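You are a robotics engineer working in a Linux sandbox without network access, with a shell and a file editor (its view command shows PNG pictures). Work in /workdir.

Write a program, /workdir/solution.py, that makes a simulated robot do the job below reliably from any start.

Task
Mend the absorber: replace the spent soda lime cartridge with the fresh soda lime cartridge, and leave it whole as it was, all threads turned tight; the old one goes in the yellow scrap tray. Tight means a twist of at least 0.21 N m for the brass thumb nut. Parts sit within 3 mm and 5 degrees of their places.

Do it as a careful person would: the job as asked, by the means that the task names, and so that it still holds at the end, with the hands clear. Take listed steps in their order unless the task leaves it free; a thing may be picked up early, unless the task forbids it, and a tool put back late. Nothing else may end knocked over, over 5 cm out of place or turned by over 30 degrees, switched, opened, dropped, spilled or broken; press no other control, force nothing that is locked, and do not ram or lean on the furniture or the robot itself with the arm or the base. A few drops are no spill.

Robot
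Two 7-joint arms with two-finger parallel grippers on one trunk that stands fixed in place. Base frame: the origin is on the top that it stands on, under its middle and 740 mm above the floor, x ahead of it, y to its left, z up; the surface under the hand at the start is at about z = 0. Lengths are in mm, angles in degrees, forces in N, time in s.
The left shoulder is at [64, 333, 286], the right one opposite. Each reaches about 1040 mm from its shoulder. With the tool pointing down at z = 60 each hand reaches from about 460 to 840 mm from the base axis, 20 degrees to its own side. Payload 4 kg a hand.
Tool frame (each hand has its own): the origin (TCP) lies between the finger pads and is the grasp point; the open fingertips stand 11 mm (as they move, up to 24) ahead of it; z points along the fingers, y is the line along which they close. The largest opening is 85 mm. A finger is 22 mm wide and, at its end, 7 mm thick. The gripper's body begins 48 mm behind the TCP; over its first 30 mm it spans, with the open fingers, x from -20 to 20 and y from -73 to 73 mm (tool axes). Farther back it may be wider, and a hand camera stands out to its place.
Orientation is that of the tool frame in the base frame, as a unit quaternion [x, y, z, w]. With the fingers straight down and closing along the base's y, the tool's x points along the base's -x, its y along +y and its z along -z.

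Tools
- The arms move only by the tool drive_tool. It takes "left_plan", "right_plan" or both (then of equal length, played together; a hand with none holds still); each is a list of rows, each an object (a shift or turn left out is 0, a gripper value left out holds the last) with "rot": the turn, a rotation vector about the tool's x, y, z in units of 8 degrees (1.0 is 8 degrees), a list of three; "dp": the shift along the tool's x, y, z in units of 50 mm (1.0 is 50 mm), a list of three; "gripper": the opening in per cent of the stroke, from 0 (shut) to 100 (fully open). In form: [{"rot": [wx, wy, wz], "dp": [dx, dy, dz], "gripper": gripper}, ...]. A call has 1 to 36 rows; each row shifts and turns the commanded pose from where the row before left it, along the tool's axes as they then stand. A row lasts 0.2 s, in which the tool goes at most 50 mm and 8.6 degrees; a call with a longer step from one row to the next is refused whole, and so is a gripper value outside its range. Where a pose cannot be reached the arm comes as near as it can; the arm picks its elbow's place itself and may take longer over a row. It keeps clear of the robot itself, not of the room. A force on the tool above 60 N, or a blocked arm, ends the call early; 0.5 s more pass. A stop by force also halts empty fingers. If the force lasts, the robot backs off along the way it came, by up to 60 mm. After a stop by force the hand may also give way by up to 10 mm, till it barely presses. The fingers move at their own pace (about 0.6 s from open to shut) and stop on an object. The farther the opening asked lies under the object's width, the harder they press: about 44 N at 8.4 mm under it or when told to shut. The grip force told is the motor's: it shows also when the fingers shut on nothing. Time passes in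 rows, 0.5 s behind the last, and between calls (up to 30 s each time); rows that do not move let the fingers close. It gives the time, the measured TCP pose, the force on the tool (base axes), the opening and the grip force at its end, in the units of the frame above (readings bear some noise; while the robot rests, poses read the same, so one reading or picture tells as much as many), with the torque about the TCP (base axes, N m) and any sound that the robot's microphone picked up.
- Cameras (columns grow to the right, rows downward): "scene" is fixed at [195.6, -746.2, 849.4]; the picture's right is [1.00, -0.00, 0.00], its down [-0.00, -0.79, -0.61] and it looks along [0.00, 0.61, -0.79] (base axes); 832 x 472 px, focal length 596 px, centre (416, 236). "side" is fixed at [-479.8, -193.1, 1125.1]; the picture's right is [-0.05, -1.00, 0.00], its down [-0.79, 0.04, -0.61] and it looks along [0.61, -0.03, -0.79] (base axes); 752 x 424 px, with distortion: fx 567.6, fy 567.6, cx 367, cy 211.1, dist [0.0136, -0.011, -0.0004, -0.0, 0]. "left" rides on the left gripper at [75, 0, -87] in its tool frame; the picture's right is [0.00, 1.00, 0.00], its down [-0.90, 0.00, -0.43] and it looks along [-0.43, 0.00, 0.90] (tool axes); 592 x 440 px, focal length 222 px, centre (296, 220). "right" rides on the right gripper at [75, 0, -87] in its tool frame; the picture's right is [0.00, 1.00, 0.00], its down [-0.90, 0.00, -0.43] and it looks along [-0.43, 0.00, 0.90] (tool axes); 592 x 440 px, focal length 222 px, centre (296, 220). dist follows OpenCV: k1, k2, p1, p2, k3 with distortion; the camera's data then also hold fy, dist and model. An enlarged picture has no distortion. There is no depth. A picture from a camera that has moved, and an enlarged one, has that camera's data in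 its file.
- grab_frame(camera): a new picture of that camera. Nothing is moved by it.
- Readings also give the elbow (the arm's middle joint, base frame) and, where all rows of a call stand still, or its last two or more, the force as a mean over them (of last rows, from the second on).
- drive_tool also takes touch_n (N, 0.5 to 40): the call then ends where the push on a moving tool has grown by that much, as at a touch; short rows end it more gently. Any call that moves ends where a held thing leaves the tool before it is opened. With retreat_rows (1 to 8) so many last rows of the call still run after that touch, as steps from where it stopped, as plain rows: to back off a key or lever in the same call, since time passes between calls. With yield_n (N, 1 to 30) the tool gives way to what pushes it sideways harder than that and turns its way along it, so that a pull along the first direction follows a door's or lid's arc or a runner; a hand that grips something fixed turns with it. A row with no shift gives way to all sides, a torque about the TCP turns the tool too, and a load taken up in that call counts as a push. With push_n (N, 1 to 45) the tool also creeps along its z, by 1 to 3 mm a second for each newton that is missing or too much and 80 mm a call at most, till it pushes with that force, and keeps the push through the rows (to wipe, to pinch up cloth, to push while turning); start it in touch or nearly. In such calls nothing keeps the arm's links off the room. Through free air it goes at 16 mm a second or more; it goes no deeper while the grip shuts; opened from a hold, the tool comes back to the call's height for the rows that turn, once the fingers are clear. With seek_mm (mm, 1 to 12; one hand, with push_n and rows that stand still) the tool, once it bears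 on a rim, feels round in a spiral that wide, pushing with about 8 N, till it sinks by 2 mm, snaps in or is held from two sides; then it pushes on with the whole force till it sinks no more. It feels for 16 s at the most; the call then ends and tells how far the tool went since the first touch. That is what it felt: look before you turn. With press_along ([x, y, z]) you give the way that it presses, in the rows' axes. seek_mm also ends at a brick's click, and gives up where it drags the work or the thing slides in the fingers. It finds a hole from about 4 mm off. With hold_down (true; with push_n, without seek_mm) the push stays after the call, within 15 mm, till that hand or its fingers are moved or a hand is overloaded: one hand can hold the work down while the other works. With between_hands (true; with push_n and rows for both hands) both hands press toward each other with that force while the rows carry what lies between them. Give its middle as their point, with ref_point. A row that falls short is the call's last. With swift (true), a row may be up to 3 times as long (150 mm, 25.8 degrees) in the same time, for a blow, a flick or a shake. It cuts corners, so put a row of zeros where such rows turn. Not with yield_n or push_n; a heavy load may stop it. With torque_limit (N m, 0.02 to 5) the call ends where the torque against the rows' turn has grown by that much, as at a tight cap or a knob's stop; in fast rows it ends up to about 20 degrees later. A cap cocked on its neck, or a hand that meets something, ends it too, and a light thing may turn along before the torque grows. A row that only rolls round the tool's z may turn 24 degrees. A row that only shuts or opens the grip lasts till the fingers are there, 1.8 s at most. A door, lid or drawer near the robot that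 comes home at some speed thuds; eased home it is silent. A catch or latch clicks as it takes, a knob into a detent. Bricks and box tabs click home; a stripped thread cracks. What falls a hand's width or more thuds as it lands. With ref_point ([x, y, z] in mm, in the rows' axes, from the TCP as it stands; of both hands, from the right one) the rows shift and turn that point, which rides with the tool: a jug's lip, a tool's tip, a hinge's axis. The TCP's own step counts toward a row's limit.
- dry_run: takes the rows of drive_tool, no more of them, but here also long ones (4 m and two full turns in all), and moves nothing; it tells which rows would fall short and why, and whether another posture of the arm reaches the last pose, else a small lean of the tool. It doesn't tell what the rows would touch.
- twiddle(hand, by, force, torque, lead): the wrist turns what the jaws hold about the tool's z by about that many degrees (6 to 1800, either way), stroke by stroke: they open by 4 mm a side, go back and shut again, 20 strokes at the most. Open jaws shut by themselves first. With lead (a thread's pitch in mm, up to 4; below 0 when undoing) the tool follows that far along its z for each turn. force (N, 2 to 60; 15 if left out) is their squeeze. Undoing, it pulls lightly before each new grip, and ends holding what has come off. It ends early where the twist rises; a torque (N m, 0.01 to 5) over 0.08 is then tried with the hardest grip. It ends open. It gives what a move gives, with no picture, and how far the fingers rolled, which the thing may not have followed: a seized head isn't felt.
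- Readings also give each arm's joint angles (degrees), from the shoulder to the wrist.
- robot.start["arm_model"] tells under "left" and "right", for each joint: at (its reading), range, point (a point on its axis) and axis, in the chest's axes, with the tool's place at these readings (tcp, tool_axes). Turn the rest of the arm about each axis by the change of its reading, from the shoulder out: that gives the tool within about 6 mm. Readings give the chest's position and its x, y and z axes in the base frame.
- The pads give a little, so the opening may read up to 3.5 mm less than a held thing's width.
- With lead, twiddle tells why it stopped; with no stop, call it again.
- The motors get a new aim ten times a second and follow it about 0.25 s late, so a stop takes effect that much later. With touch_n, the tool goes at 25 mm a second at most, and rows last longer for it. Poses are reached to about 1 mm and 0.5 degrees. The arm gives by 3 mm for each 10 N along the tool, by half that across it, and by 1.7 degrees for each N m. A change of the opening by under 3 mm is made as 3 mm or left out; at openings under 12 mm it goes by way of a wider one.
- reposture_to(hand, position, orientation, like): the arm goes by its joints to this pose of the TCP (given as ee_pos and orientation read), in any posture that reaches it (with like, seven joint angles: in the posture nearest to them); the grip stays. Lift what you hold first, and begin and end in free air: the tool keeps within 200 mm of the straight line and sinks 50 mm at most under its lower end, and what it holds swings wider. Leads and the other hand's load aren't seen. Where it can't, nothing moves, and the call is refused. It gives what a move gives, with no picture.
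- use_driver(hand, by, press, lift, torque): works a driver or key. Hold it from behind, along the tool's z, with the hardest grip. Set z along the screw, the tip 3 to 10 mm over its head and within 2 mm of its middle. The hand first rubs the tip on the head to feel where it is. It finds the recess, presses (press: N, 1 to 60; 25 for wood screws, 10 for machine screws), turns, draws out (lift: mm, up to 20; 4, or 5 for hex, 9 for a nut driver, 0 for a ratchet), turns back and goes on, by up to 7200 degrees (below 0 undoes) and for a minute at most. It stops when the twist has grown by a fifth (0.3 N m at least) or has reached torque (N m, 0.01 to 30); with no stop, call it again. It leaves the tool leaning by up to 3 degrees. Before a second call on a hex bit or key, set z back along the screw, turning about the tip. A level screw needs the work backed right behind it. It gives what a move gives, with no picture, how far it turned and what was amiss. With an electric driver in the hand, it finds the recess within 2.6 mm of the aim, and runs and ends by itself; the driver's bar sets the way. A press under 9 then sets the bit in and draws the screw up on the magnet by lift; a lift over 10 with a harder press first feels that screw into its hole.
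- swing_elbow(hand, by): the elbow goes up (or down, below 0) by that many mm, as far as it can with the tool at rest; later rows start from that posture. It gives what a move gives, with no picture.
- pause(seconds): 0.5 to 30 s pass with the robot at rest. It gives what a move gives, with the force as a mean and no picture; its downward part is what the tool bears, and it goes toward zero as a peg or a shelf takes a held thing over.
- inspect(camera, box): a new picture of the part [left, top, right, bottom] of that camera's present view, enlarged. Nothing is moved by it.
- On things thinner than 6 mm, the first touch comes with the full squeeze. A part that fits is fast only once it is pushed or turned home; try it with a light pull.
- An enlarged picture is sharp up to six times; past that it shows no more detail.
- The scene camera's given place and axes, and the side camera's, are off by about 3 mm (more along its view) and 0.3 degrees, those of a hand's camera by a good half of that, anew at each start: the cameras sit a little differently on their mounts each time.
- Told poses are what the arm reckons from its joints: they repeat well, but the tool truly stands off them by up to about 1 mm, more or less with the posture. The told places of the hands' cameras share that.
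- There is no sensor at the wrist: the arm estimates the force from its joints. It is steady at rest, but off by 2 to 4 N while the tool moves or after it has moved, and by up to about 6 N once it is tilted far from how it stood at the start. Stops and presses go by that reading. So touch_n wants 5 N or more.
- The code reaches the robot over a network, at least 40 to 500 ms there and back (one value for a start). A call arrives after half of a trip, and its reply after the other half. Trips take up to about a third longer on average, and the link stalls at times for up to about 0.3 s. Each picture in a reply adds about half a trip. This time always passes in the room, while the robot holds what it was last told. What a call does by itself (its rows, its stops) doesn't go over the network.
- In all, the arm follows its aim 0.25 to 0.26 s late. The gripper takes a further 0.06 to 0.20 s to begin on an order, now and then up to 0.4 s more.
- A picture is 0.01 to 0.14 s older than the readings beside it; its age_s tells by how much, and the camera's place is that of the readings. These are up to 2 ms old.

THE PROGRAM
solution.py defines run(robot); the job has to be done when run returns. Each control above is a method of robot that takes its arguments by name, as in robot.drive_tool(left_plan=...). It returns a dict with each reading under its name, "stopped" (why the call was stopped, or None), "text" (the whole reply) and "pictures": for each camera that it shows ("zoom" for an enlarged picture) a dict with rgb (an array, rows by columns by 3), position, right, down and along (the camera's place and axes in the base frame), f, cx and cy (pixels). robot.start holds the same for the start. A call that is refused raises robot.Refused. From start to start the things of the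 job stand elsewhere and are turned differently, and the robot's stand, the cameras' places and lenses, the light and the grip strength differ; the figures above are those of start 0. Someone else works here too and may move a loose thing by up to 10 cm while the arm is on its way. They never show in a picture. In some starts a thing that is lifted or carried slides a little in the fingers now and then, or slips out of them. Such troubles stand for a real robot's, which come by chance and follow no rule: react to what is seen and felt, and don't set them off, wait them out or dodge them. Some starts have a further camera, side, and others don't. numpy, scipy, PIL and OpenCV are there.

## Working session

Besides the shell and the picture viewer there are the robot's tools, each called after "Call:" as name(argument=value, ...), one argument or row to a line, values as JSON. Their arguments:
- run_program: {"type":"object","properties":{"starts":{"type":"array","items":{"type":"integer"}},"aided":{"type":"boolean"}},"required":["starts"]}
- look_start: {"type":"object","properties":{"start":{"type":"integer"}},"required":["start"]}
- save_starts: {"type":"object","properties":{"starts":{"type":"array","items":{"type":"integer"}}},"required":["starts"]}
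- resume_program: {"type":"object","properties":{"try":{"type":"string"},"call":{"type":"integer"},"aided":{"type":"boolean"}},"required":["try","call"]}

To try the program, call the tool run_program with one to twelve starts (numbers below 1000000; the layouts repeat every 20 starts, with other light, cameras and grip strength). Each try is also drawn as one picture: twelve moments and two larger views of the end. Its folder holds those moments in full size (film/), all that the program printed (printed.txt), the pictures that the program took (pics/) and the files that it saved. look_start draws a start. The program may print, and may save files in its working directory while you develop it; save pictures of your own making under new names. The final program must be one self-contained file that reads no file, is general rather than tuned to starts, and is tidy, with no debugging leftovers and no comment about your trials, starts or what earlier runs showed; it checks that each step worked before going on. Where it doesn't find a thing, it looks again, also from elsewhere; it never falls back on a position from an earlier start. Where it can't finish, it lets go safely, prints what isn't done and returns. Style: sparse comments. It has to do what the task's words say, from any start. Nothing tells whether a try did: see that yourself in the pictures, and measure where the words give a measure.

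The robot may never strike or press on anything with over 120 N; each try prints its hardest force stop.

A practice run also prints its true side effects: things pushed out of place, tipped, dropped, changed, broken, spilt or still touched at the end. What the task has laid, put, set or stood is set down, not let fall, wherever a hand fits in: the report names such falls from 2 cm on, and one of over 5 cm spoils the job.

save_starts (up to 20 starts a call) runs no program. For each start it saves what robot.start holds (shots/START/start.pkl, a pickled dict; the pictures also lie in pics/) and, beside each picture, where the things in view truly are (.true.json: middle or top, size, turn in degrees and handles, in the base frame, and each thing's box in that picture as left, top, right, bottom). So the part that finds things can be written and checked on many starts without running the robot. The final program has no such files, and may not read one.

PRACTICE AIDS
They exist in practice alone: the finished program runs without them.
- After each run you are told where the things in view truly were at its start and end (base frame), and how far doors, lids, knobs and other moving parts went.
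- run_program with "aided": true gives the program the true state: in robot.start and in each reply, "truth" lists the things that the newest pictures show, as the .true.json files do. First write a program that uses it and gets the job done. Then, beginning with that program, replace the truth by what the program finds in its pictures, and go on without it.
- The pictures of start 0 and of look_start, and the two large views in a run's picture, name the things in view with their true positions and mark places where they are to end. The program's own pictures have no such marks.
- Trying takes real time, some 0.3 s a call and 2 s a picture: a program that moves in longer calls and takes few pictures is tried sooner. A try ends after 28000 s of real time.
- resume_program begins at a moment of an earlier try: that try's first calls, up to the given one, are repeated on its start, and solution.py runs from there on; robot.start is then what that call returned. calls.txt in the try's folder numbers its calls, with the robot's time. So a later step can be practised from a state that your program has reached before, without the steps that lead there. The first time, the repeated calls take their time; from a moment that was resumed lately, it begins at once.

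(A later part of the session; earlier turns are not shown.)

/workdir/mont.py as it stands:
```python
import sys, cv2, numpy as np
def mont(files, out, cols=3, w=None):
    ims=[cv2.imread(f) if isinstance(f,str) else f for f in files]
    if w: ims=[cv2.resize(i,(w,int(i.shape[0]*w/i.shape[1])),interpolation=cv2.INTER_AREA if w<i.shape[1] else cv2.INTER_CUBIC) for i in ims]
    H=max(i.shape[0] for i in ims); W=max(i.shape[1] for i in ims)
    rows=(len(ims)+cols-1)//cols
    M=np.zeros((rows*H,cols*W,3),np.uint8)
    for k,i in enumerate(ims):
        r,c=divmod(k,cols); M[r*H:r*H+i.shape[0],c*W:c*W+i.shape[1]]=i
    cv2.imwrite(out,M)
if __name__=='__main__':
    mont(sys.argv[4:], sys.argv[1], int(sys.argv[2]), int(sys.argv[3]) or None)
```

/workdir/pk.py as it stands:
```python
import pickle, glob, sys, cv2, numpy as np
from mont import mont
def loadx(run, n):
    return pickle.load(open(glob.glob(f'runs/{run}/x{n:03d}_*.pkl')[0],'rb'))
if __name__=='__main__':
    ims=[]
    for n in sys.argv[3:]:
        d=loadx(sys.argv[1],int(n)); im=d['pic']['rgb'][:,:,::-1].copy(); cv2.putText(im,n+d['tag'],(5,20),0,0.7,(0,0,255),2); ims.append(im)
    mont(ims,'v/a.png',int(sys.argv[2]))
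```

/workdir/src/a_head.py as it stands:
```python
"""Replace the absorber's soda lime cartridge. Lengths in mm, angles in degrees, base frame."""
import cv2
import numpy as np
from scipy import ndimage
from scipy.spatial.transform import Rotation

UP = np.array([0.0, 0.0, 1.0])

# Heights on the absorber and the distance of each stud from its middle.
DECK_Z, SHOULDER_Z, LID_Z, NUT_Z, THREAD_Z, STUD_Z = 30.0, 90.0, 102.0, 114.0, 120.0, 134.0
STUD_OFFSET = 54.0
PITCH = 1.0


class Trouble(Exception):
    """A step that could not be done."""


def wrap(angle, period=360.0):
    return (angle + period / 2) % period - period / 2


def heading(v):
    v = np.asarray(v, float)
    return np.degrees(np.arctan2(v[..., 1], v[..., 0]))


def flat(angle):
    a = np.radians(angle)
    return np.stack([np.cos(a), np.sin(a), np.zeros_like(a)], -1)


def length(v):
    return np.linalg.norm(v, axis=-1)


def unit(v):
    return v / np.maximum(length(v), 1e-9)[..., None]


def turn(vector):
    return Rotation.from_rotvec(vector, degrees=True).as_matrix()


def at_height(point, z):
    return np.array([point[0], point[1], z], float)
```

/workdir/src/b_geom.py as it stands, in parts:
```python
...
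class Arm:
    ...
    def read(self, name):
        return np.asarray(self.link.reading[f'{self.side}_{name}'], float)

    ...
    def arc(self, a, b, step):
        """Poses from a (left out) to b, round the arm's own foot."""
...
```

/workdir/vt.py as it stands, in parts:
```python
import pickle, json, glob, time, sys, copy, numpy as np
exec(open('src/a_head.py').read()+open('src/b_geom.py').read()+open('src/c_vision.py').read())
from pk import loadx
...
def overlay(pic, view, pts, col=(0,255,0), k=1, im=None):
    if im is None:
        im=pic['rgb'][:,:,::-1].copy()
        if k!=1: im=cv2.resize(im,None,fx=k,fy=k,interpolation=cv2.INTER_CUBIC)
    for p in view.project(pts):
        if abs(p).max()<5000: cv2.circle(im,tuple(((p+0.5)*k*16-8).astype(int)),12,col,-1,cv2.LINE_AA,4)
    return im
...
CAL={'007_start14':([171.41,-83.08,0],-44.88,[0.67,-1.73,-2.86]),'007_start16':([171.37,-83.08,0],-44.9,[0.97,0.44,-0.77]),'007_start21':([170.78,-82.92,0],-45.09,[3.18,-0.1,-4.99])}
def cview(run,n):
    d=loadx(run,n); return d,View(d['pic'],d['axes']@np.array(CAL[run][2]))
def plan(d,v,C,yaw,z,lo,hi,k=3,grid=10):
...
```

View /workdir/v/a.png

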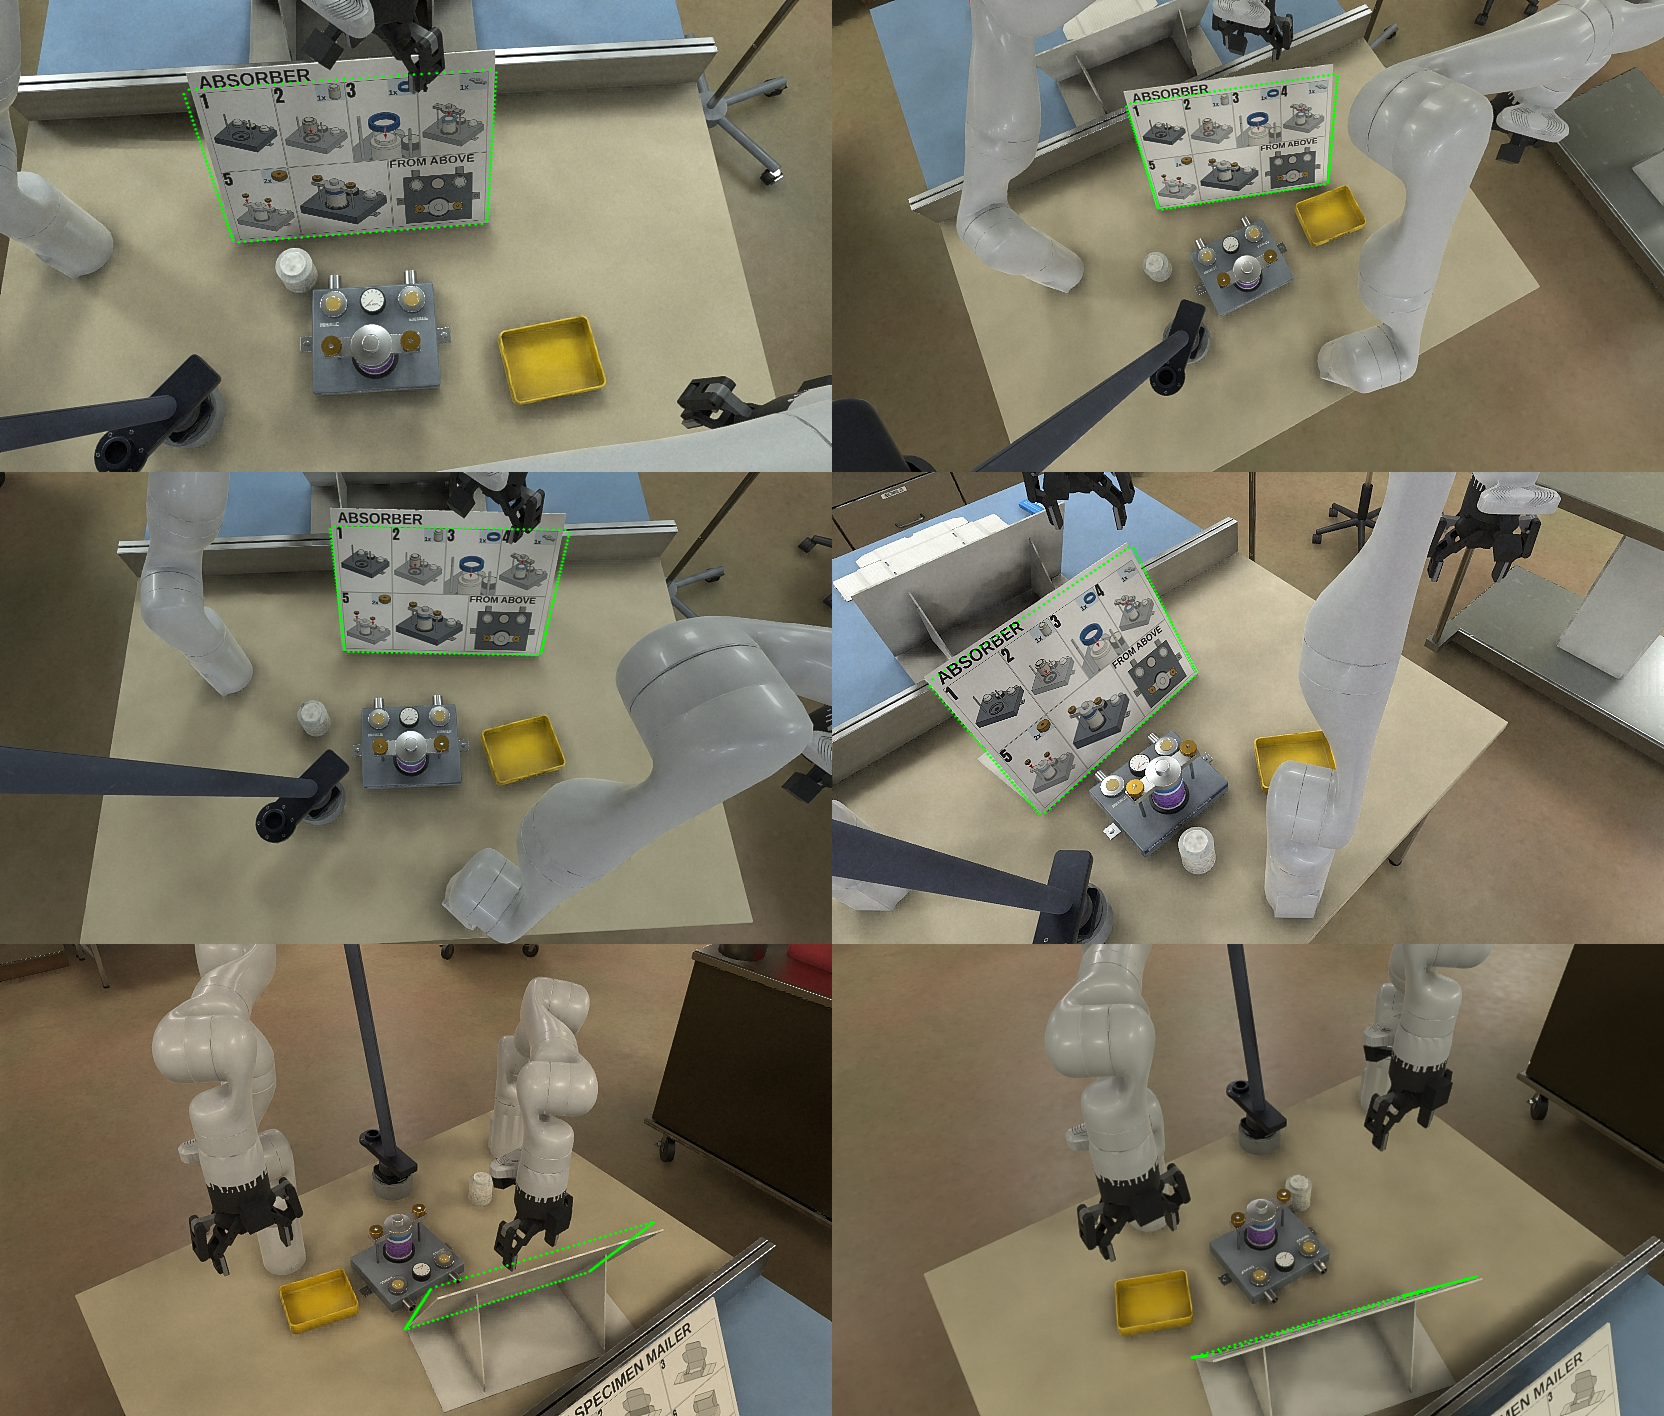

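```bash
cd /workdir && cat > src/b_model.py <<'E'


# ---------------------------------------------------------------- the things of the job

class Model:
    """A rigid shape of upright drums and blocks, with samples of its sharp edges.

    A drum is (x, y, radius, bottom, top), a block (x, y, half length, half width, bottom, top)
    and a bore (x, y, radius, top). An edge sample is its place and the normals of its two faces.
    """

    def __init__(self, drums=(), blocks=(), bores=(), spacing=2.0):
        self.drums, self.blocks = list(drums), list(blocks)
        edges = []
        for x, y, radius, bottom, top in self.drums:
            edges += [self.rim(x, y, radius, top, 1, spacing), self.rim(x, y, radius, bottom, -1, spacing)]
        for x, y, long, wide, bottom, top in self.blocks:
            for angle, out, half in ((0, long, wide), (90, wide, long), (180, long, wide), (270, wide, long)):
                along = np.linspace(-half, half, int(2 * half / spacing) + 3)[1:-1, None] * flat(angle + 90)
                for z, sign in ((top, 1), (bottom, -1)):
                    points = (x, y, z) + out * flat(angle) + along
                    edges.append(np.stack(np.broadcast_arrays(points, flat(angle), sign * UP), 1))
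        edges = np.concatenate(edges)
        outer = edges[self.distance(edges[:, 0] + 0.5 * edges[:, 1]) > 0.2]
        self.edges = np.concatenate([outer] + [self.rim(*bore, 1, spacing / 2) for bore in bores])
        self.radius, self.height = length(outer[:, 0, :2]).max(), outer[:, 0, 2].max()
        above = self.edges[:, :1] + np.arange(1, 100, 3)[:, None] * UP
        tops = self.edges[(self.edges[:, 2, 2] > 0) & (self.distance(above).min(1) > -0.2)]
        self.tops = tops[::len(tops) // 50 + 1]

    @staticmethod
    def rim(x, y, radius, z, sign, spacing):
        out = flat(np.linspace(0, 360, int(2 * np.pi * radius / spacing) + 1, endpoint=False))
        return np.stack(np.broadcast_arrays((x, y, z) + radius * out, out, sign * UP), 1)

    def distance(self, points):
        """From the solid; below zero inside it."""
        gaps = []
        for x, y, radius, bottom, top in self.drums:
            upright = np.maximum(points[..., 2] - top, bottom - points[..., 2])
            gaps.append(np.maximum(length(points[..., :2] - (x, y)) - radius, upright))
        for x, y, long, wide, bottom, top in self.blocks:
            gaps.append((np.abs(points - (x, y, (bottom + top) / 2)) - (long, wide, (top - bottom) / 2)).max(-1))
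        return np.min(gaps, 0)

    def outline(self, eye):
        """Places and directions of the edges that show from an eye in the model's frame."""
        points, walls, ends = self.edges[:, 0], self.edges[:, 1], self.edges[:, 2]
        sight = unit(eye - points)
        facing = np.maximum((sight * walls).sum(1), (sight * ends).sum(1)) > 0.05
        points, ways = [points[facing]], [np.cross(UP, walls[facing])]
        for x, y, radius, bottom, top in self.drums:
            away = length(eye[:2] - (x, y))
            heights = np.arange(bottom + 2, top - 1, 3.0)[:, None] * UP
            for sign in (-1, 1) if away > 1.3 * radius else ():
                angle = heading(eye[:2] - (x, y)) + sign * np.degrees(np.arccos(radius / away))
                points.append((x, y, 0) + radius * flat(angle) + heights)
                ways.append(UP + 0 * heights)
        points, ways = np.concatenate(points), np.concatenate(ways)
        toward = points[:, None] + unit(eye - points)[:, None] * np.r_[1.5:12:1.5, 12:160:4][:, None]
        shown = self.distance(toward).min(1) > -0.2
        return points[shown], ways[shown]


class Thing:
    """A model with its colour and the place where it was last seen or put.

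    tint is its colour less the table's, as seen on a circle patch = (radius, height); period is
    the turn after which it looks the same, 0 for a round thing.
    """

    def __init__(self, name, model, tint=None, patch=(0, 0), period=0):
        self.name, self.model, self.tint, self.period = name, model, tint, period
        self.patch = patch[0] * flat(np.arange(0, 360, 30)) + patch[1] * UP
        self.foot, self.axes = None, np.eye(3)

    @property
    def yaw(self):
        return heading(self.axes[:, 0])

    def turns(self, step=5):
        return [turn(yaw * UP) for yaw in range(0, max(self.period, 1), step)]

    def distance(self, points):
        return self.model.distance((points - self.foot) @ self.axes)


class Part(Thing):
    """A thing to be handled: the TCP's height over its foot, its width there, and the openings asked."""

    def __init__(self, name, model, tint, patch, hold, width, squeeze, spread, period=0):
        super().__init__(name, model, tint, patch, period)
        self.hold, self.width, self.squeeze, self.spread = hold, width, squeeze, spread


SIDES = (-1, 1)
BRASS, BLUE, PURPLE, YELLOW, GREY = (0.2, 1.05), (-0.6, -0.9), (0.28, -0.62), (0.11, 1.0), (-0.06, -0.19)

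NUT = Model([(0, 0, 13.45, 5.5, 15), (0, 0, 8, 0, 5.5)], bores=[(0, 0, 3.25, 15)], spacing=1.0)
LID = Model([(0, 0, 29, 0, 12), (0, 0, 11.5, 12, 28.5)], [(0, 0, 67, 13, 0, 12)],
            [(side * STUD_OFFSET, 0, 4.1, 12) for side in SIDES])
RING = Model([(0, 0, 28.05, 0, 12)])
CARTRIDGE = Model([(0, 0, 28.1, 0, 60), (0, 0, 18.7, 60, 68)])
TRAY = Model(blocks=[(0, 0, 70, 55, 0, 30)], spacing=4.0)
SHEET = Model(blocks=[(0, 0, 210, 153, -1, 0)], spacing=12.0)
SHEET_STAND = Model(blocks=[(0, 0, 214, 157, -140, 4)], spacing=50.0)
SHEET_SLOPE, SHEET_MIDDLE_Z = 60.0, 132.5

# The absorber's x runs along the clamp and its y toward the valves.
CLAMP = [(0, 0, 29, LID_Z, NUT_Z)] + [(side * STUD_OFFSET, 0, 13.4, NUT_Z + 5.5, NUT_Z + 15) for side in SIDES]
BAR, DECK = (0, 0, 67, 13, LID_Z, NUT_Z), (0, 29.5, 94, 78.5, 0, DECK_Z)
ABSORBER_TOP = Model(CLAMP, [BAR])
ABSORBER = Model(CLAMP + [(-60, 82, 20.5, DECK_Z, 40), (0, 82, 18, DECK_Z, 47), (60, 82, 20.5, DECK_Z, 40)],
                 [BAR, DECK], spacing=4.0)
ABSORBER_BODY = Model([(side * STUD_OFFSET, 0, 3, 0, STUD_Z) for side in SIDES] + [(0, 0, 35, 0, 38)]
                      + [(x, 82, 21, 0, 60) for x in (-60, 0, 60)],
                      [DECK, (0, 29.5, 117, 12, 0, 8)] + [(side * 60, 115, 10, 18, 0, 28) for side in SIDES], spacing=50.0)
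E
cat > src/c_vision.py <<'E'


# ---------------------------------------------------------------- pictures

OPPONENT = np.array([[1, 1, 1], [3, -3, 0], [1.5, 1.5, -3]], np.float32).T / 3
EDGE_GAIN = np.float32([1, 2.5, 2.5])


class View:
    """A picture and its camera. Colours are logarithms: light, red over green, yellow over blue."""

    def __init__(self, picture, shift=0.0, table=None):
        self.eye = np.asarray(picture['position'], float) + shift
        self.axes = np.array([picture['right'], picture['down'], picture['along']], float)
        self.f, self.centre = picture['f'], np.array([picture['cx'], picture['cy']]) - 0.5
        self.colour = np.log(picture['rgb'].astype(np.float32) + 6) @ OPPONENT
        self.chroma = cv2.GaussianBlur(self.colour[..., 1:], (0, 0), 1.0)
        self.table, self.fields = table, {}

    def project(self, points):
        seen = (points - self.eye) @ self.axes.T
        depth = seen[..., 2:]
        return np.where(depth > 20, self.centre + self.f * seen[..., :2] / np.maximum(depth, 20), -1e4)

    def normals(self, points, ways):
        return unit(self.project(points + 0.1 * ways) - self.project(points))[..., ::-1] * (1, -1)

    def on_level(self, pixel, z):
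        ray = np.append((pixel - self.centre) / self.f, 1) @ self.axes
        return self.eye + ray * (z - self.eye[2]) / ray[2]

    def scale(self, point):
        """Pixels per mm."""
        return self.f / max(length(point - self.eye), 50)

    def inside(self, pixels):
        return ((pixels > 1) & (pixels < np.array(self.colour.shape[1::-1]) - 2)).all(-1)

    @staticmethod
    def sample(image, pixels):
        maps = pixels.reshape(-1, pixels.shape[-2], 2).astype(np.float32)
        parts = [cv2.remap(image, maps[i:i + 30000], None, cv2.INTER_LINEAR) for i in range(0, len(maps), 30000)]
        return np.concatenate(parts).reshape(pixels.shape[:-1] + image.shape[2:])

    def usual_chroma(self, points):
        """The commonest colour at the points; None if few of them are in the picture."""
        pixels = self.project(points)
        chroma = self.sample(self.chroma, pixels)[self.inside(pixels)]
        if len(chroma) < 30:
            return None
        near = length(chroma[:, None] - chroma) < 0.05
        return np.median(chroma[near[near.sum(1).argmax()]], 0)

    def tinted(self, points, tint):
        """The share of the points that have this colour over the table's."""
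        if tint is None:
            return np.ones(points.shape[:-2])
        pixels = self.project(points)
        off = length(self.sample(self.chroma, pixels) - self.table - tint)
        return ((off < max(0.6 * length(tint), 0.08)) & self.inside(pixels)).mean(-1)

    def field(self, blur):
        """For each pixel the doubled angle of its edge as a vector, of length near 1 on a clear edge."""
        blur = round(max(blur, 1.0) * 2) / 2
        if blur not in self.fields:
            smooth = cv2.GaussianBlur(self.colour * EDGE_GAIN, (0, 0), max(blur / 2, 0.8))
            dx, dy = (cv2.Sobel(smooth, -1, *order) / 8 for order in ((1, 0), (0, 1)))
            power = (dx * dx + dy * dy).sum(2, keepdims=True) + (0.03 / max(blur / 2, 1.2)) ** 2
            doubled = np.dstack([(dx * dx - dy * dy).sum(2), 2 * (dx * dy).sum(2)]) / power
            self.fields[blur] = cv2.GaussianBlur(doubled, (0, 0), blur / 3)
        return self.fields[blur]

    def agreement(self, points, ways, within):
        """How well the picture's edges run along each outline, within so many mm: 0 by chance, 1 at best."""
        field = self.field(within * self.scale(points.reshape(-1, 3).mean(0)))
        field, n = self.sample(field, self.project(points)), self.normals(points, ways)
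        return (field[..., 0] * (n[..., 0] ** 2 - n[..., 1] ** 2) + 2 * field[..., 1] * n[..., 0] * n[..., 1]).mean(-1)

    def nearest_edges(self, pixels, normals, reach):
        """For each pixel, how far along its normal the likeliest edge lies, and a weight."""
        offsets = np.linspace(-reach, reach, 25)
        smooth = cv2.GaussianBlur(self.colour * EDGE_GAIN, (0, 0), max(reach / 10, 0.7))
        strip = pixels[:, None] + offsets[:, None] * normals[:, None]
        half = max(reach / 12, 0.6) * normals[:, None]
        strength = length(self.sample(smooth, strip + half) - self.sample(smooth, strip - half))
        middle = strength[:, 1:-1]
        peaks = np.where((middle >= strength[:, :-2]) & (middle >= strength[:, 2:]), middle / (middle + 0.05), 0)
        peaks = peaks * np.exp(-(offsets[1:-1] / reach) ** 2)
        rows, best = np.arange(len(pixels)), peaks.argmax(1) + 1
        before, at, after = (strength[rows, best + k] for k in (-1, 0, 1))
        between = np.clip(0.5 * (after - before) / np.maximum(2 * at - before - after, 1e-6), -0.5, 0.5)
        return offsets[best] + between * reach / 12, peaks.max(1) * self.inside(strip).all(1)

    def purple_spot(self):
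        """The middle pixel and the area of the largest purple patch."""
        red, yellow = self.chroma[..., 0], self.chroma[..., 1]
        mask = (red > 0.18) & (yellow < -0.1) & (self.colour[..., 0] > 3.3)
        count, _, stats, middles = cv2.connectedComponentsWithStats(mask.astype(np.uint8))
        if count < 2:
            return None, 0
        best = 1 + stats[1:, cv2.CC_STAT_AREA].argmax()
        return middles[best], stats[best, cv2.CC_STAT_AREA]


def fit(draw, slack, reaches):
    """The parameters, from zero, that lay the drawn outlines on the pictures' edges.

    draw(parameters) lists (view, places, directions); slack is how far each parameter may well be
    off, and reaches are the mm within which edges are sought, round by round.
    """
    slack = np.array(slack, float)
    values = np.zeros(len(slack))
    for reach in reaches:
        moved = [draw((values + nudge) * slack) for nudge in 0.01 * np.eye(len(slack))]
        rates, gaps, weights = [], [], []
        for k, (view, points, ways) in enumerate(draw(values * slack)):
            pixels, normals = view.project(points), view.normals(points, ways)
            span = max(reach * view.scale(points.mean(0)), 2.5)
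            gap, weight = view.nearest_edges(pixels, normals, span)
            shifts = [((view.project(other[k][1]) - pixels) * normals).sum(1) for other in moved]
            rates.append(100 * np.array(shifts).T / span)
            gaps.append(gap / span)
            weights.append(weight)
        rates, gaps, weights = np.concatenate(rates), np.concatenate(gaps), np.concatenate(weights)
        step = np.zeros(len(slack))
        for width in (0.8, 0.5, 0.3, 0.2, 0.2):
            weighted = rates.T * weights / (1 + ((gaps - rates @ step) / width) ** 2)
            step = np.linalg.solve(weighted @ rates + 0.3 * np.eye(len(step)), weighted @ gaps - 0.3 * values)
        values += step
    return values * slack


def refine(views, thing, foot, axes, step, rise=0.0, hinge=0 * UP):
    """Fits the thing from a guess within step; it may also rise and lean about the hinge."""
    outlines = [thing.model.outline((view.eye - foot) @ axes) for view in views]

    def placed(p):
        return foot + p[:3], turn(p[4] * hinge) @ turn(p[3] * UP) @ axes

    def draw(p):
        origin, turned = placed(p)
        return [(view, origin + points @ turned.T, ways @ turned.T) for view, (points, ways) in zip(views, outlines)]

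    values = fit(draw, (step, step, rise, 3 if thing.period else 0, 3), step * np.array([1.5, 1, 0.7, 0.5, 0.4]))
    origin, turned = placed(values)
    scores = [view.agreement(points, ways, step / 2) * view.tinted(origin + thing.patch @ turned.T, thing.tint) ** 0.5
              for view, points, ways in draw(values)]
    return np.mean(sorted(scores)[-2:]), origin, turned


def search(views, thing, feet, turns, step, **freedom):
    """The (score, foot, axes) that fits the pictures best, from guesses step apart."""
    tops, ways = thing.model.tops[:, 0], np.cross(UP, thing.model.tops[:, 1])
    scores = np.zeros((len(turns), len(feet)))
    for view in views:
        share = view.tinted(feet[:, None] + thing.patch @ turns[len(turns) // 2].T, thing.tint)
        likely = share > 0.3
        for row, axes in zip(scores, turns) if likely.any() else ():
            row[likely] += share[likely] ** 0.5 * view.agreement(feet[likely, None] + tops @ axes.T, ways @ axes.T, step)
    found = []
    for _ in range(4):
        k, i = np.unravel_index(scores.argmax(), scores.shape)
        if found and scores[k, i] <= 0.05:
            break
        found.append(refine(views, thing, feet[i], turns[k], step, **freedom))
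        scores[:, length(feet - feet[i]) < 2.5 * step] = 0
    return max(found, key=lambda result: result[0])


def disc(centre, radius, step):
    """Level grid points round a centre."""
    line = step * np.arange(-(radius // step), radius // step + 1)
    grid = np.stack(np.meshgrid(line, line, [0.0]), -1).reshape(-1, 3)
    return centre + grid[length(grid) <= radius]
E
python3 - <<'E'
import re
s=open('/workdir/src/a_head.py').read()
s=s.replace("from scipy import ndimage\n","")
open('/workdir/src/a_head.py','w').write(s)
s=open('/workdir/vt.py').read()
s=s.replace("open('src/b_geom.py').read()+","open('src/b_model.py').read()+open('src/b_geom.py').read()+")
s=s.replace("return d,View(d['pic'],d['axes']@np.array(CAL[run][2]))","return d,View(d['pic'],d['axes']@np.array(CAL[run][2]),np.array(TAB[run]))")
s+='''
TAB={'007_start14':(.11,.35),'007_start16':(.05,.23),'007_start21':(.08,.26)}
def parts():
    return dict(nut=Part('nut',NUT,BRASS,(9,15),27,27.5,20,42),lid=Part('lid',LID,GREY,(21,12),38.5,24,14,42,180),ring=Part('ring',RING,BLUE,(24,12),22.3,56,52,72),
      old=Part('old',CARTRIDGE,PURPLE,(10,68),52,56,47,76),new=Part('new',CARTRIDGE,GREY,(15,68),52,56,47,76),tray=Thing('tray',TRAY,YELLOW,(45,15),180))
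'''
open('/workdir/vt.py','w').write(s)
E
cat > t1.py <<'E'
from vt import *
P=parts(); ims=[]
for run in CAL:
    C,yaw,_=CAL[run]; C=np.array(C)
    names={int(f.split('/x')[1][:3]):f.split('_',2)[2][:-4] for f in glob.glob(f'runs/{run}/x*.pkl')}
    for n in sorted(names):
        tag=names[n]; k=tag.split('_')[0]; what=tag[len(k)+1:]
        if k not in P or k=='tray': continue
        d,v=cview(run,n); part=P[k]; t0=time.time()
        if what in ('table','on','far','table_far','tray'):
            z={'nut':114,'lid':102,'ring':90,'old':30,'new':30}[k] if what=='on' else 4 if what=='tray' else 0
            step=3 if 'far' in what else 2
            s,f,a=search([v],part,disc(at_height(d['pos'],z),60 if step==2 else 250,step),part.turns(),step,rise=2 if what=='on' else 0)
            print(run[-2:],n,tag,'%.2f'%s,f-at_height(d['pos'],z),'%.1f'%heading(a[:,0]),'%.1fs'%(time.time()-t0))
        elif what in ('held','held0','over'):
            X=d['axes']; g=np.array([(x,0,z) for x in range(-8,9,2) for z in range(-4,15,2)])
            feet=d['pos']+(g+(0,0,part.hold))@X.T
            hy=heading(X[:,0]); turns=[turn(p*X[:,1])@turn(UP*(hy+y)) for p in range(-12,13,4) for y in ((-6,-3,0,3,6) if part.period else (0,))]
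            s,f,a=search([v],part,feet,turns,2,rise=2,hinge=X[:,1])
            up=X.T@a[:,2]
            print(run[-2:],n,tag,'%.2f'%s,'inhand',X.T@(f-d['pos'])-(0,0,part.hold),'pitch %.1f'%np.degrees(np.arctan2(up[0],-up[2])),'yaw %.1f'%wrap(heading(a[:,0])-hy),'%.1fs'%(time.time()-t0))
        else: continue
        if run.endswith('14') and n in (9,10,19,21,24,26,27,30,34,35,36,37):
            pts,_=part.model.outline((v.eye-f)@a); ims.append(overlay(d['pic'],v,pts@a.T+f))
mont(ims,'v/a.png',4,480)
E
python3 t1.py | awk '/^14/ || /^21/'
```

```text
14 5 nut_on 0.78 [-0.68  0.1   0.82] 0.0 0.2s
14 9 nut_held 0.81 inhand [ 1.78 -0.32 -0.64] pitch -2.5 yaw -0.0 0.2s
14 10 nut_table 0.85 [0.25 1.22 0.  ] 0.0 0.2s
14 11 nut_table_far 0.94 [0.19 0.7  0.  ] 0.0 0.2s
14 12 nut_on 0.77 [-0.38  0.18  0.51] 0.0 0.2s
14 16 nut_held 0.83 inhand [ 2.2  -0.28 -1.91] pitch -3.2 yaw 0.0 0.2s
14 17 nut_table 0.85 [1.5  1.38 0.  ] 0.0 0.2s
14 18 nut_table_far 0.94 [1.04 1.09 0.  ] 0.0 0.2s
14 19 lid_on 0.67 [-0.21 -0.35  0.64] 134.4 0.9s
14 20 lid_held0 0.49 inhand [-0.19  0.08  0.69] pitch 0.7 yaw -0.6 0.2s
14 21 lid_held 0.63 inhand [-0.39  0.35  0.25] pitch 0.9 yaw -0.3 0.2s
14 22 lid_table 0.16 [ 13.77 -45.6    0.  ] 54.3 0.6s
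14 23 lid_table_far 0.21 [-114.33  -20.95    0.  ] 10.2 1.8s
14 24 ring_on 0.93 [-0.3  -0.79  0.62] 0.0 0.1s
14 25 ring_held0 0.91 inhand [ 0.57  0.27 -0.11] pitch 9.9 yaw 0.0 0.2s
14 26 ring_held 0.74 inhand [-0.68 -0.24  1.92] pitch 11.9 yaw 0.0 0.2s
14 27 ring_table 0.99 [-0.6  -0.97  0.  ] 0.0 0.1s
14 28 old_on 0.80 [ 0.33 -0.77  0.71] 0.0 0.1s
14 29 old_held0 0.70 inhand [-1.61 -0.11  0.66] pitch 3.7 yaw -0.0 0.2s
14 30 old_held 0.82 inhand [-5.01  0.13  0.82] pitch 6.3 yaw 0.0 0.2s
14 32 old_tray 0.94 [ 0.16 -0.57  0.  ] 0.0 0.1s
14 34 new_far 0.86 [-0.51 -0.68  0.  ] 0.0 0.3s
14 35 new_table 0.76 [ 0.2  -1.35  0.  ] 0.0 0.1s
14 36 new_held 0.73 inhand [-1.72 -0.78  1.7 ] pitch 0.2 yaw -0.0 0.2s
14 37 new_over 0.58 inhand [-3.83  0.21  2.63] pitch 1.4 yaw 0.0 0.2s
14 38 new_on 0.74 [-1.21 -0.35  0.66] 0.0 0.1s
14 39 ring_table 0.98 [ 0.09 -0.57  0.  ] 0.0 0.1s
14 40 ring_over 0.78 inhand [0.48 0.13 0.61] pitch 9.8 yaw 0.0 0.2s
14 41 ring_on 0.92 [-0.48  0.81  0.11] 0.0 0.1s
14 42 lid_table 0.15 [-26.05 -26.06   0.  ] 49.5 0.6s
14 43 lid_over 0.16 inhand [-3.1  -0.09  6.88] pitch 11.7 yaw -0.3 0.1s
14 46 lid_on 0.21 [56.16 15.59  0.78] 80.0 0.7s
14 47 nut_table 0.86 [0.64 1.11 0.  ] 0.0 0.2s
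14 48 nut_over 0.81 inhand [ 3.56 -0.43 -2.09] pitch -4.4 yaw 0.0 0.2s
14 49 nut_over 0.82 inhand [ 3.1  -0.21 -1.54] pitch -2.9 yaw 0.0 0.2s
14 54 nut_table 0.84 [1.1  0.91 0.  ] 0.0 0.2s
14 55 nut_over 0.78 inhand [ 2.74 -0.39  0.61] pitch -2.8 yaw 0.0 0.2s
14 56 nut_over 0.80 inhand [ 3.41 -0.42  0.  ] pitch -4.5 yaw 0.0 0.2s
21 5 nut_on 0.79 [-0.87  1.09  0.32] 0.0 0.1s
21 9 nut_held 0.81 inhand [ 1.55 -0.   -0.06] pitch -2.4 yaw -0.0 0.2s
21 10 nut_table 0.83 [0.63 0.42 0.  ] 0.0 0.1s
21 11 nut_table_far 0.91 [-0.86  0.74  0.  ] 0.0 0.1s
21 12 nut_on 0.75 [-1.05  0.49  0.36] 0.0 0.1s
21 16 nut_held 0.79 inhand [ 1.74  0.16 -0.06] pitch -2.3 yaw -0.0 0.2s
21 17 nut_table 0.83 [ 0.96 -0.12  0.  ] 0.0 0.2s
21 18 nut_table_far 0.92 [0.52 0.59 0.  ] 0.0 0.1s
21 19 lid_on 0.67 [-1.26  0.47  0.17] 134.1 0.8s
21 20 lid_held0 0.40 inhand [-1.62  0.4  -4.09] pitch 4.3 yaw -1.7 0.2s
21 21 lid_held 0.54 inhand [ 0.39  0.7  -2.27] pitch -1.7 yaw -0.3 0.2s
21 22 lid_table 0.24 [ 15.89 -24.37   0.  ] 45.3 0.8s
21 23 lid_table_far 0.27 [ 16.04 -23.81   0.  ] 49.9 2.0s
21 24 ring_on 0.93 [-1.39 -0.33  0.36] 0.0 0.1s
21 25 ring_held0 0.91 inhand [-0.45  0.94  0.56] pitch 10.9 yaw 0.0 0.1s
21 26 ring_held 0.70 inhand [-1.31  0.7   1.82] pitch 11.4 yaw 0.0 0.1s
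21 27 ring_table 0.94 [-1.34 -0.15  0.  ] 0.0 0.1s
21 28 old_on 0.81 [-1.24 -0.3   0.58] 0.0 0.1s
21 29 old_held0 0.70 inhand [-5.9   0.69  1.07] pitch 6.3 yaw -0.0 0.2s
21 30 old_held 0.81 inhand [-5.78  0.81  1.67] pitch 6.0 yaw -0.0 0.2s
21 32 old_tray 0.93 [-0.71  0.07  0.  ] 0.0 0.1s
21 34 new_far 0.83 [-1.86  0.08  0.  ] 0.0 0.3s
21 35 new_table 0.78 [-1.31 -0.42  0.  ] 0.0 0.1s
21 36 new_held 0.78 inhand [ 0.74  0.97 -0.82] pitch 0.5 yaw 0.0 0.2s
21 37 new_over 0.70 inhand [ 0.05  0.59 -1.28] pitch 0.4 yaw -0.0 0.2s
21 38 new_on 0.78 [-1.68 -0.77  4.54] 0.0 0.1s
21 39 ring_table 0.95 [-2.44 -1.04  0.  ] 0.0 0.1s
21 40 ring_over 0.78 inhand [-2.12  0.79  2.8 ] pitch 12.8 yaw -0.0 0.2s
21 41 ring_on 0.94 [-0.85  0.54  4.52] 0.0 0.1s
21 42 lid_table 0.21 [ 10.68 -21.47   0.  ] 45.2 0.7s
21 43 lid_over 0.15 inhand [-2.27  0.19  6.45] pitch 5.0 yaw -0.0 0.2s
21 46 lid_on 0.17 [  5.46 -13.85  -0.99] 34.8 0.8s
21 47 nut_table 0.84 [0.16 0.47 0.  ] 0.0 0.1s
21 48 nut_over 0.79 inhand [ 2.1  -0.07 -1.83] pitch -3.2 yaw 0.0 0.2s
21 49 nut_over 0.79 inhand [ 1.47 -0.27 -0.89] pitch -1.4 yaw 0.0 0.2s
21 54 nut_table 0.83 [ 1.24 -0.61  0.  ] 0.0 0.1s
21 55 nut_over 0.79 inhand [ 3.6  -0.45  2.79] pitch -3.7 yaw 0.0 0.2s
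21 56 nut_over 0.77 inhand [ 2.86 -0.01  2.69] pitch -1.9 yaw 0.0 0.2s
```

View /workdir/v/a.png

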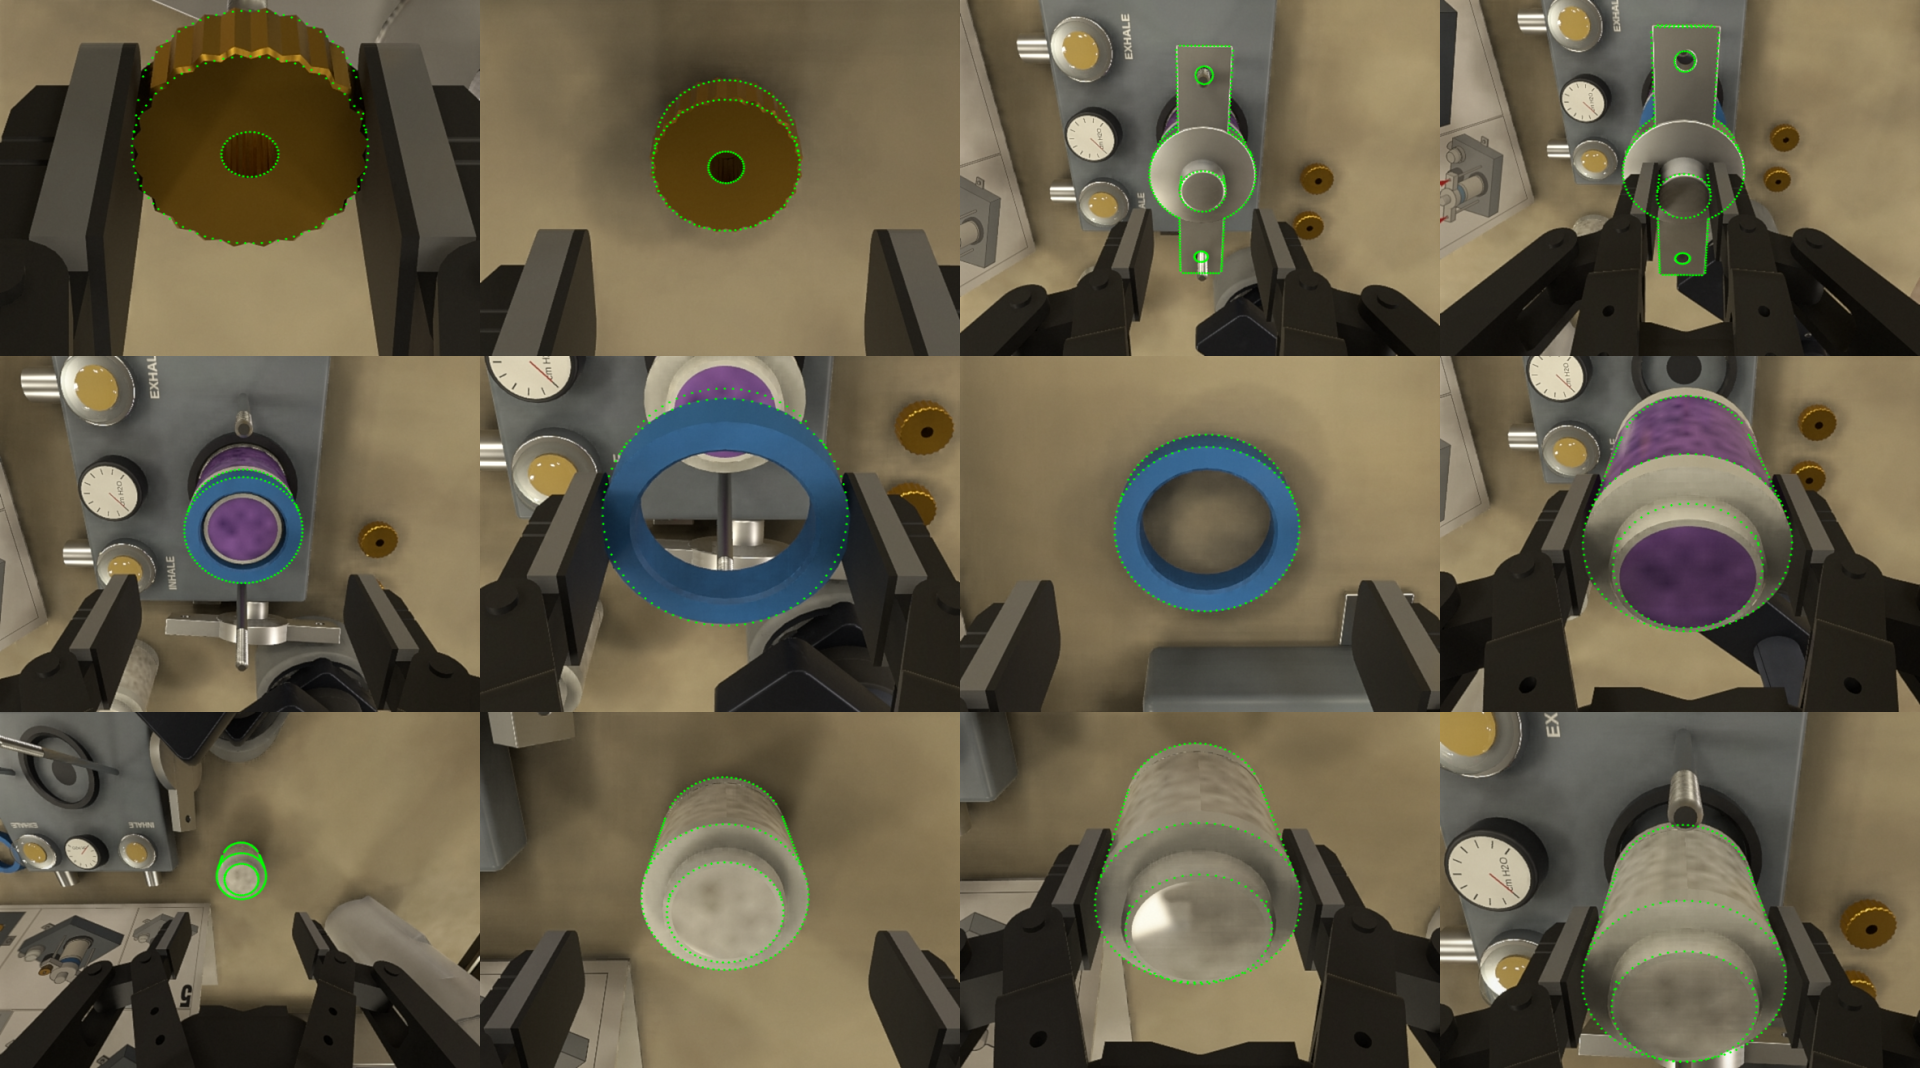

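```bash
cd /workdir && cat > t1.py <<'E'
from vt import *
# radial/height profile of edges: unwrap pictures of a level part at a known height
def circ(c,r,z,a0,a1,n=60):
    a=np.linspace(a0,a1,n); o=flat(a); return np.array([c[0],c[1],z])+r*o, np.cross(UP,o)
def profile(v,c,r0,z0,arc,vary,span):
    h=heading(v.eye[:2]-c[:2]); ts=np.arange(-span,span+.01,.1); out=[]
    for t in ts:
        P,W=circ(c,r0+(t if vary=='r' else 0),z0+(t if vary=='z' else 0),h+arc[0],h+arc[1]); px=v.project(P); n=v.normals(P,W)
        s=cv2.GaussianBlur(v.colour*EDGE_GAIN,(0,0),.7)
        out.append(length(v.sample(s,(px+.6*n)[None])-v.sample(s,(px-.6*n)[None])).mean())
    out=np.array(out); pk=[i for i in range(1,len(out)-1) if out[i]>=out[i-1] and out[i]>out[i+1] and out[i]>.25*out.max()]
    return ' '.join('%.1f(%.2f)'%((r0 if vary=='r' else z0-c[2])+ts[i],out[i]) for i in pk)
P=parts()
for run in CAL:
  for n,k,R,H in ((26,'ring',28.05,12),(27,'ring',28.05,12),(35,'new',28.1,60),(36,'new',28.1,60),(10,'nut',13.45,15),(49,'nut',13.45,15)):
    try: d,v=cview(run,n)
    except Exception: continue
    if not d['tag'].startswith(k) or (run.endswith('16') and n>36): continue
    z=0 if 'table' in d['tag'] else d['pos'][2]-P[k].hold
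    c0=at_height(d['pos'],z); h=heading(v.eye[:2]-c0[:2])
    def draw(p):
        a=circ(c0+(p[0],p[1],0),R,z+H,h+100,h+260) if k!='nut' else circ(c0+(p[0],p[1],0),3.25,z+H,0,360)
        return [(v,)+a]
    p=fit(draw,[2,2],(3,2,1,.7,.5)); c=c0+(p[0],p[1],0); print(run[-2:],d['tag'],p)
    if k=='ring':
        print('  near top z',profile(v,c,R,z+12,(-40,40),'z',4),'| near bottom z',profile(v,c,R,z,(-40,40),'z',4),'| side r',profile(v,c,R,z+12,(95,115),'r',2))
        print('  bore near r',profile(v,c,20,z+12,(-40,40),'r',3),'| far r',profile(v,c,20,z+12,(140,220),'r',3),'| far bottom r',profile(v,c,20,z,(140,220),'r',3),'| side',profile(v,c,20,z+12,(70,90),'r',3))
    if k=='new':
        print('  near top z',profile(v,c,R,z+60,(-40,40),'z',4),'| near bottom z',profile(v,c,R,z+2,(-30,30),'z',7),'| side r',profile(v,c,R,z+60,(95,115),'r',2))
        print('  neck near r',profile(v,c,18,z+68,(-40,40),'r',3),'| far r',profile(v,c,18,z+68,(140,220),'r',3),'| neck foot near r',profile(v,c,19,z+60,(-40,40),'r',3))
    if k=='nut':
        print('  near top r',profile(v,c,R,z+15,(-50,50),'r',2),'| far r',profile(v,c,R,z+15,(130,230),'r',2),'| near bottom z',profile(v,c,R,z+5,(-45,45),'z',4))
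E
python3 t1.py
```

```text
14 ring_held [-0.51  0.76]
  near top z 11.3(0.06) | near bottom z -0.8(0.79) | side r 28.2(0.74)
  bore near r 21.5(0.81) | far r 19.6(0.26) 21.7(0.18) | far bottom r 21.5(0.91) | side 17.2(0.21) 17.9(0.21) 19.5(0.15) 20.9(0.09) 21.9(0.27)
14 ring_table [-0.71 -0.91]
  near top z 10.4(0.17) 10.6(0.17) 10.9(0.17) | near bottom z -0.3(0.72) | side r 28.1(0.84)
  bore near r 21.1(0.82) | far r 19.8(0.34) 21.5(0.10) | far bottom r 21.2(0.80) | side 19.2(0.28) 20.0(0.33) 21.7(0.11)
14 new_table [ 0.33 -1.31]
  near top z 58.9(0.12) | near bottom z 0.2(0.29) 7.9(0.07) | side r 28.2(0.39)
  neck near r 19.2(0.08) | far r 16.3(0.02) 17.1(0.04) 18.7(0.04) | neck foot near r 18.9(0.03) 20.4(0.09)
14 new_held [-0.45 -1.  ]
  near top z 56.6(0.04) 62.5(0.05) | near bottom z 6.9(0.21) | side r 27.7(0.17) 28.7(0.05) 29.4(0.04)
  neck near r 15.1(0.04) 16.1(0.07) 17.9(0.03) | far r 19.1(0.18) | neck foot near r 17.7(0.03) 19.0(0.09)
14 nut_table [0.2  1.13]
  near top r 13.1(0.20) 13.6(0.21) 14.0(0.22) | far r 13.2(0.66) | near bottom z 4.8(0.37)
14 nut_over [0.31 1.17]
  near top r 13.2(0.50) 13.4(0.47) 13.9(0.26) 14.1(0.29) 14.3(0.30) | far r 13.2(0.48) | near bottom z 4.7(0.40)
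16 ring_held [-1.08 -0.76]
  near top z 9.0(0.04) 10.5(0.06) 11.1(0.08) 11.8(0.06) 13.2(0.04) 13.8(0.04) 14.6(0.03) 15.3(0.04) 15.6(0.04) 15.9(0.04) | near bottom z -0.8(0.82) | side r 28.1(0.73)
  bore near r 21.5(0.87) | far r 19.6(0.25) 21.6(0.17) | far bottom r 21.4(1.01) | side 17.3(0.28) 18.0(0.20) 19.0(0.15) 19.3(0.16) 21.7(0.35)
16 ring_table [ 0.63 -0.12]
  near top z 8.3(0.10) 9.2(0.10) 9.4(0.10) 9.6(0.10) 10.3(0.11) 10.5(0.11) 13.1(0.15) 13.3(0.14) 14.5(0.15) 14.7(0.15) 15.1(0.15) 15.4(0.15) | near bottom z -3.2(0.02) -2.9(0.02) -2.2(0.02) -1.9(0.02) -1.7(0.02) 2.8(0.08) 3.7(0.08) 3.9(0.08) | side r 26.5(0.02) 27.2(0.02) 27.7(0.02) 28.1(0.02) 28.7(0.02) 29.4(0.02) 30.0(0.02)
  bore near r 17.3(0.15) 18.2(0.12) 19.1(0.13) 21.2(0.04) 22.2(0.08) | far r 17.6(0.16) 18.5(0.16) 19.3(0.18) 19.5(0.18) 20.0(0.18) 21.6(0.09) 22.2(0.09) 22.7(0.08) | far bottom r 18.0(0.03) 18.8(0.04) 20.5(0.11) 20.9(0.11) 21.3(0.11) 21.7(0.11) 22.4(0.12) | side 22.0(0.69)
16 new_table [-0.72 -0.44]
  near top z 59.1(0.12) | near bottom z 0.6(0.28) | side r 28.2(0.25)
  neck near r 19.1(0.09) | far r 16.2(0.02) 17.1(0.06) 18.8(0.03) | neck foot near r 19.1(0.03) 20.3(0.10) 21.7(0.03) 21.9(0.03)
16 new_held [-0.65 -0.2 ]
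  near top z 60.6(0.11) | near bottom z 3.1(0.22) | side r 28.0(0.19) 28.8(0.06) 29.3(0.07) 29.8(0.07)
  neck near r 15.7(0.04) 16.7(0.10) 18.6(0.09) | far r 19.0(0.17) | neck foot near r 18.1(0.03) 18.7(0.03) 19.8(0.09) 20.5(0.03) 21.6(0.03)
16 nut_table [ 0.82 -0.71]
  near top r 11.8(0.10) 12.2(0.11) 13.1(0.20) 13.4(0.17) 13.9(0.23) 15.0(0.11) | far r 13.2(0.64) | near bottom z 4.8(0.39) 7.4(0.12)
21 ring_held [-1.58  0.59]
  near top z 8.1(0.05) 8.5(0.05) 9.1(0.05) 10.9(0.08) 11.5(0.10) 12.1(0.07) 13.8(0.04) 15.3(0.04) 15.5(0.04) | near bottom z -0.3(0.85) | side r 28.0(0.70)
  bore near r 21.4(0.94) | far r 19.6(0.29) 21.7(0.14) | far bottom r 21.5(1.03) | side 17.2(0.36) 17.6(0.31) 18.9(0.18) 19.3(0.21) 20.3(0.11) 21.6(0.26)
21 ring_table [-1.5   0.07]
  near top z 10.1(1.13) | near bottom z -1.5(0.48) -0.6(0.48) 1.5(0.31) 3.0(0.24) | side r 28.1(0.86)
  bore near r 21.1(0.86) | far r 19.3(0.17) 19.9(0.49) | far bottom r 21.2(0.87) | side 19.0(0.28) 19.2(0.28) 20.0(0.36) 21.1(0.19) 21.7(0.22)
21 new_table [-1.25 -0.34]
  near top z 58.9(0.14) | near bottom z 1.0(0.30) | side r 28.1(0.26)
  neck near r 17.2(0.05) 19.2(0.13) | far r 17.1(0.08) 19.1(0.04) | neck foot near r 19.1(0.03) 20.4(0.12) 21.3(0.03) 21.9(0.04)
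21 new_held [-0.58  0.69]
  near top z 58.3(0.15) | near bottom z -1.4(0.21) 6.7(0.14) 8.3(0.12) | side r 28.2(0.29)
  neck near r 17.6(0.09) 19.6(0.15) | far r 18.7(0.15) | neck foot near r 19.3(0.03) 19.7(0.04) 20.9(0.11) 21.7(0.03)
21 nut_table [0.59 0.37]
  near top r 11.5(0.16) 12.2(0.16) 13.0(0.34) 14.0(0.26) 15.4(0.18) | far r 13.2(0.72) | near bottom z 4.8(0.42) 7.7(0.14) 8.4(0.13)
21 nut_over [-0.07  0.42]
  near top r 11.5(0.18) 11.8(0.21) 12.1(0.20) 12.2(0.18) 13.1(0.53) 13.4(0.50) 13.9(0.39) 14.2(0.45) 14.4(0.41) 15.1(0.18) | far r 13.2(0.54) 13.4(0.53) | near bottom z 4.8(0.44) 5.2(0.42) 6.1(0.16) 6.9(0.14) 7.4(0.16) 7.9(0.14) 8.1(0.14) 8.8(0.14)
```

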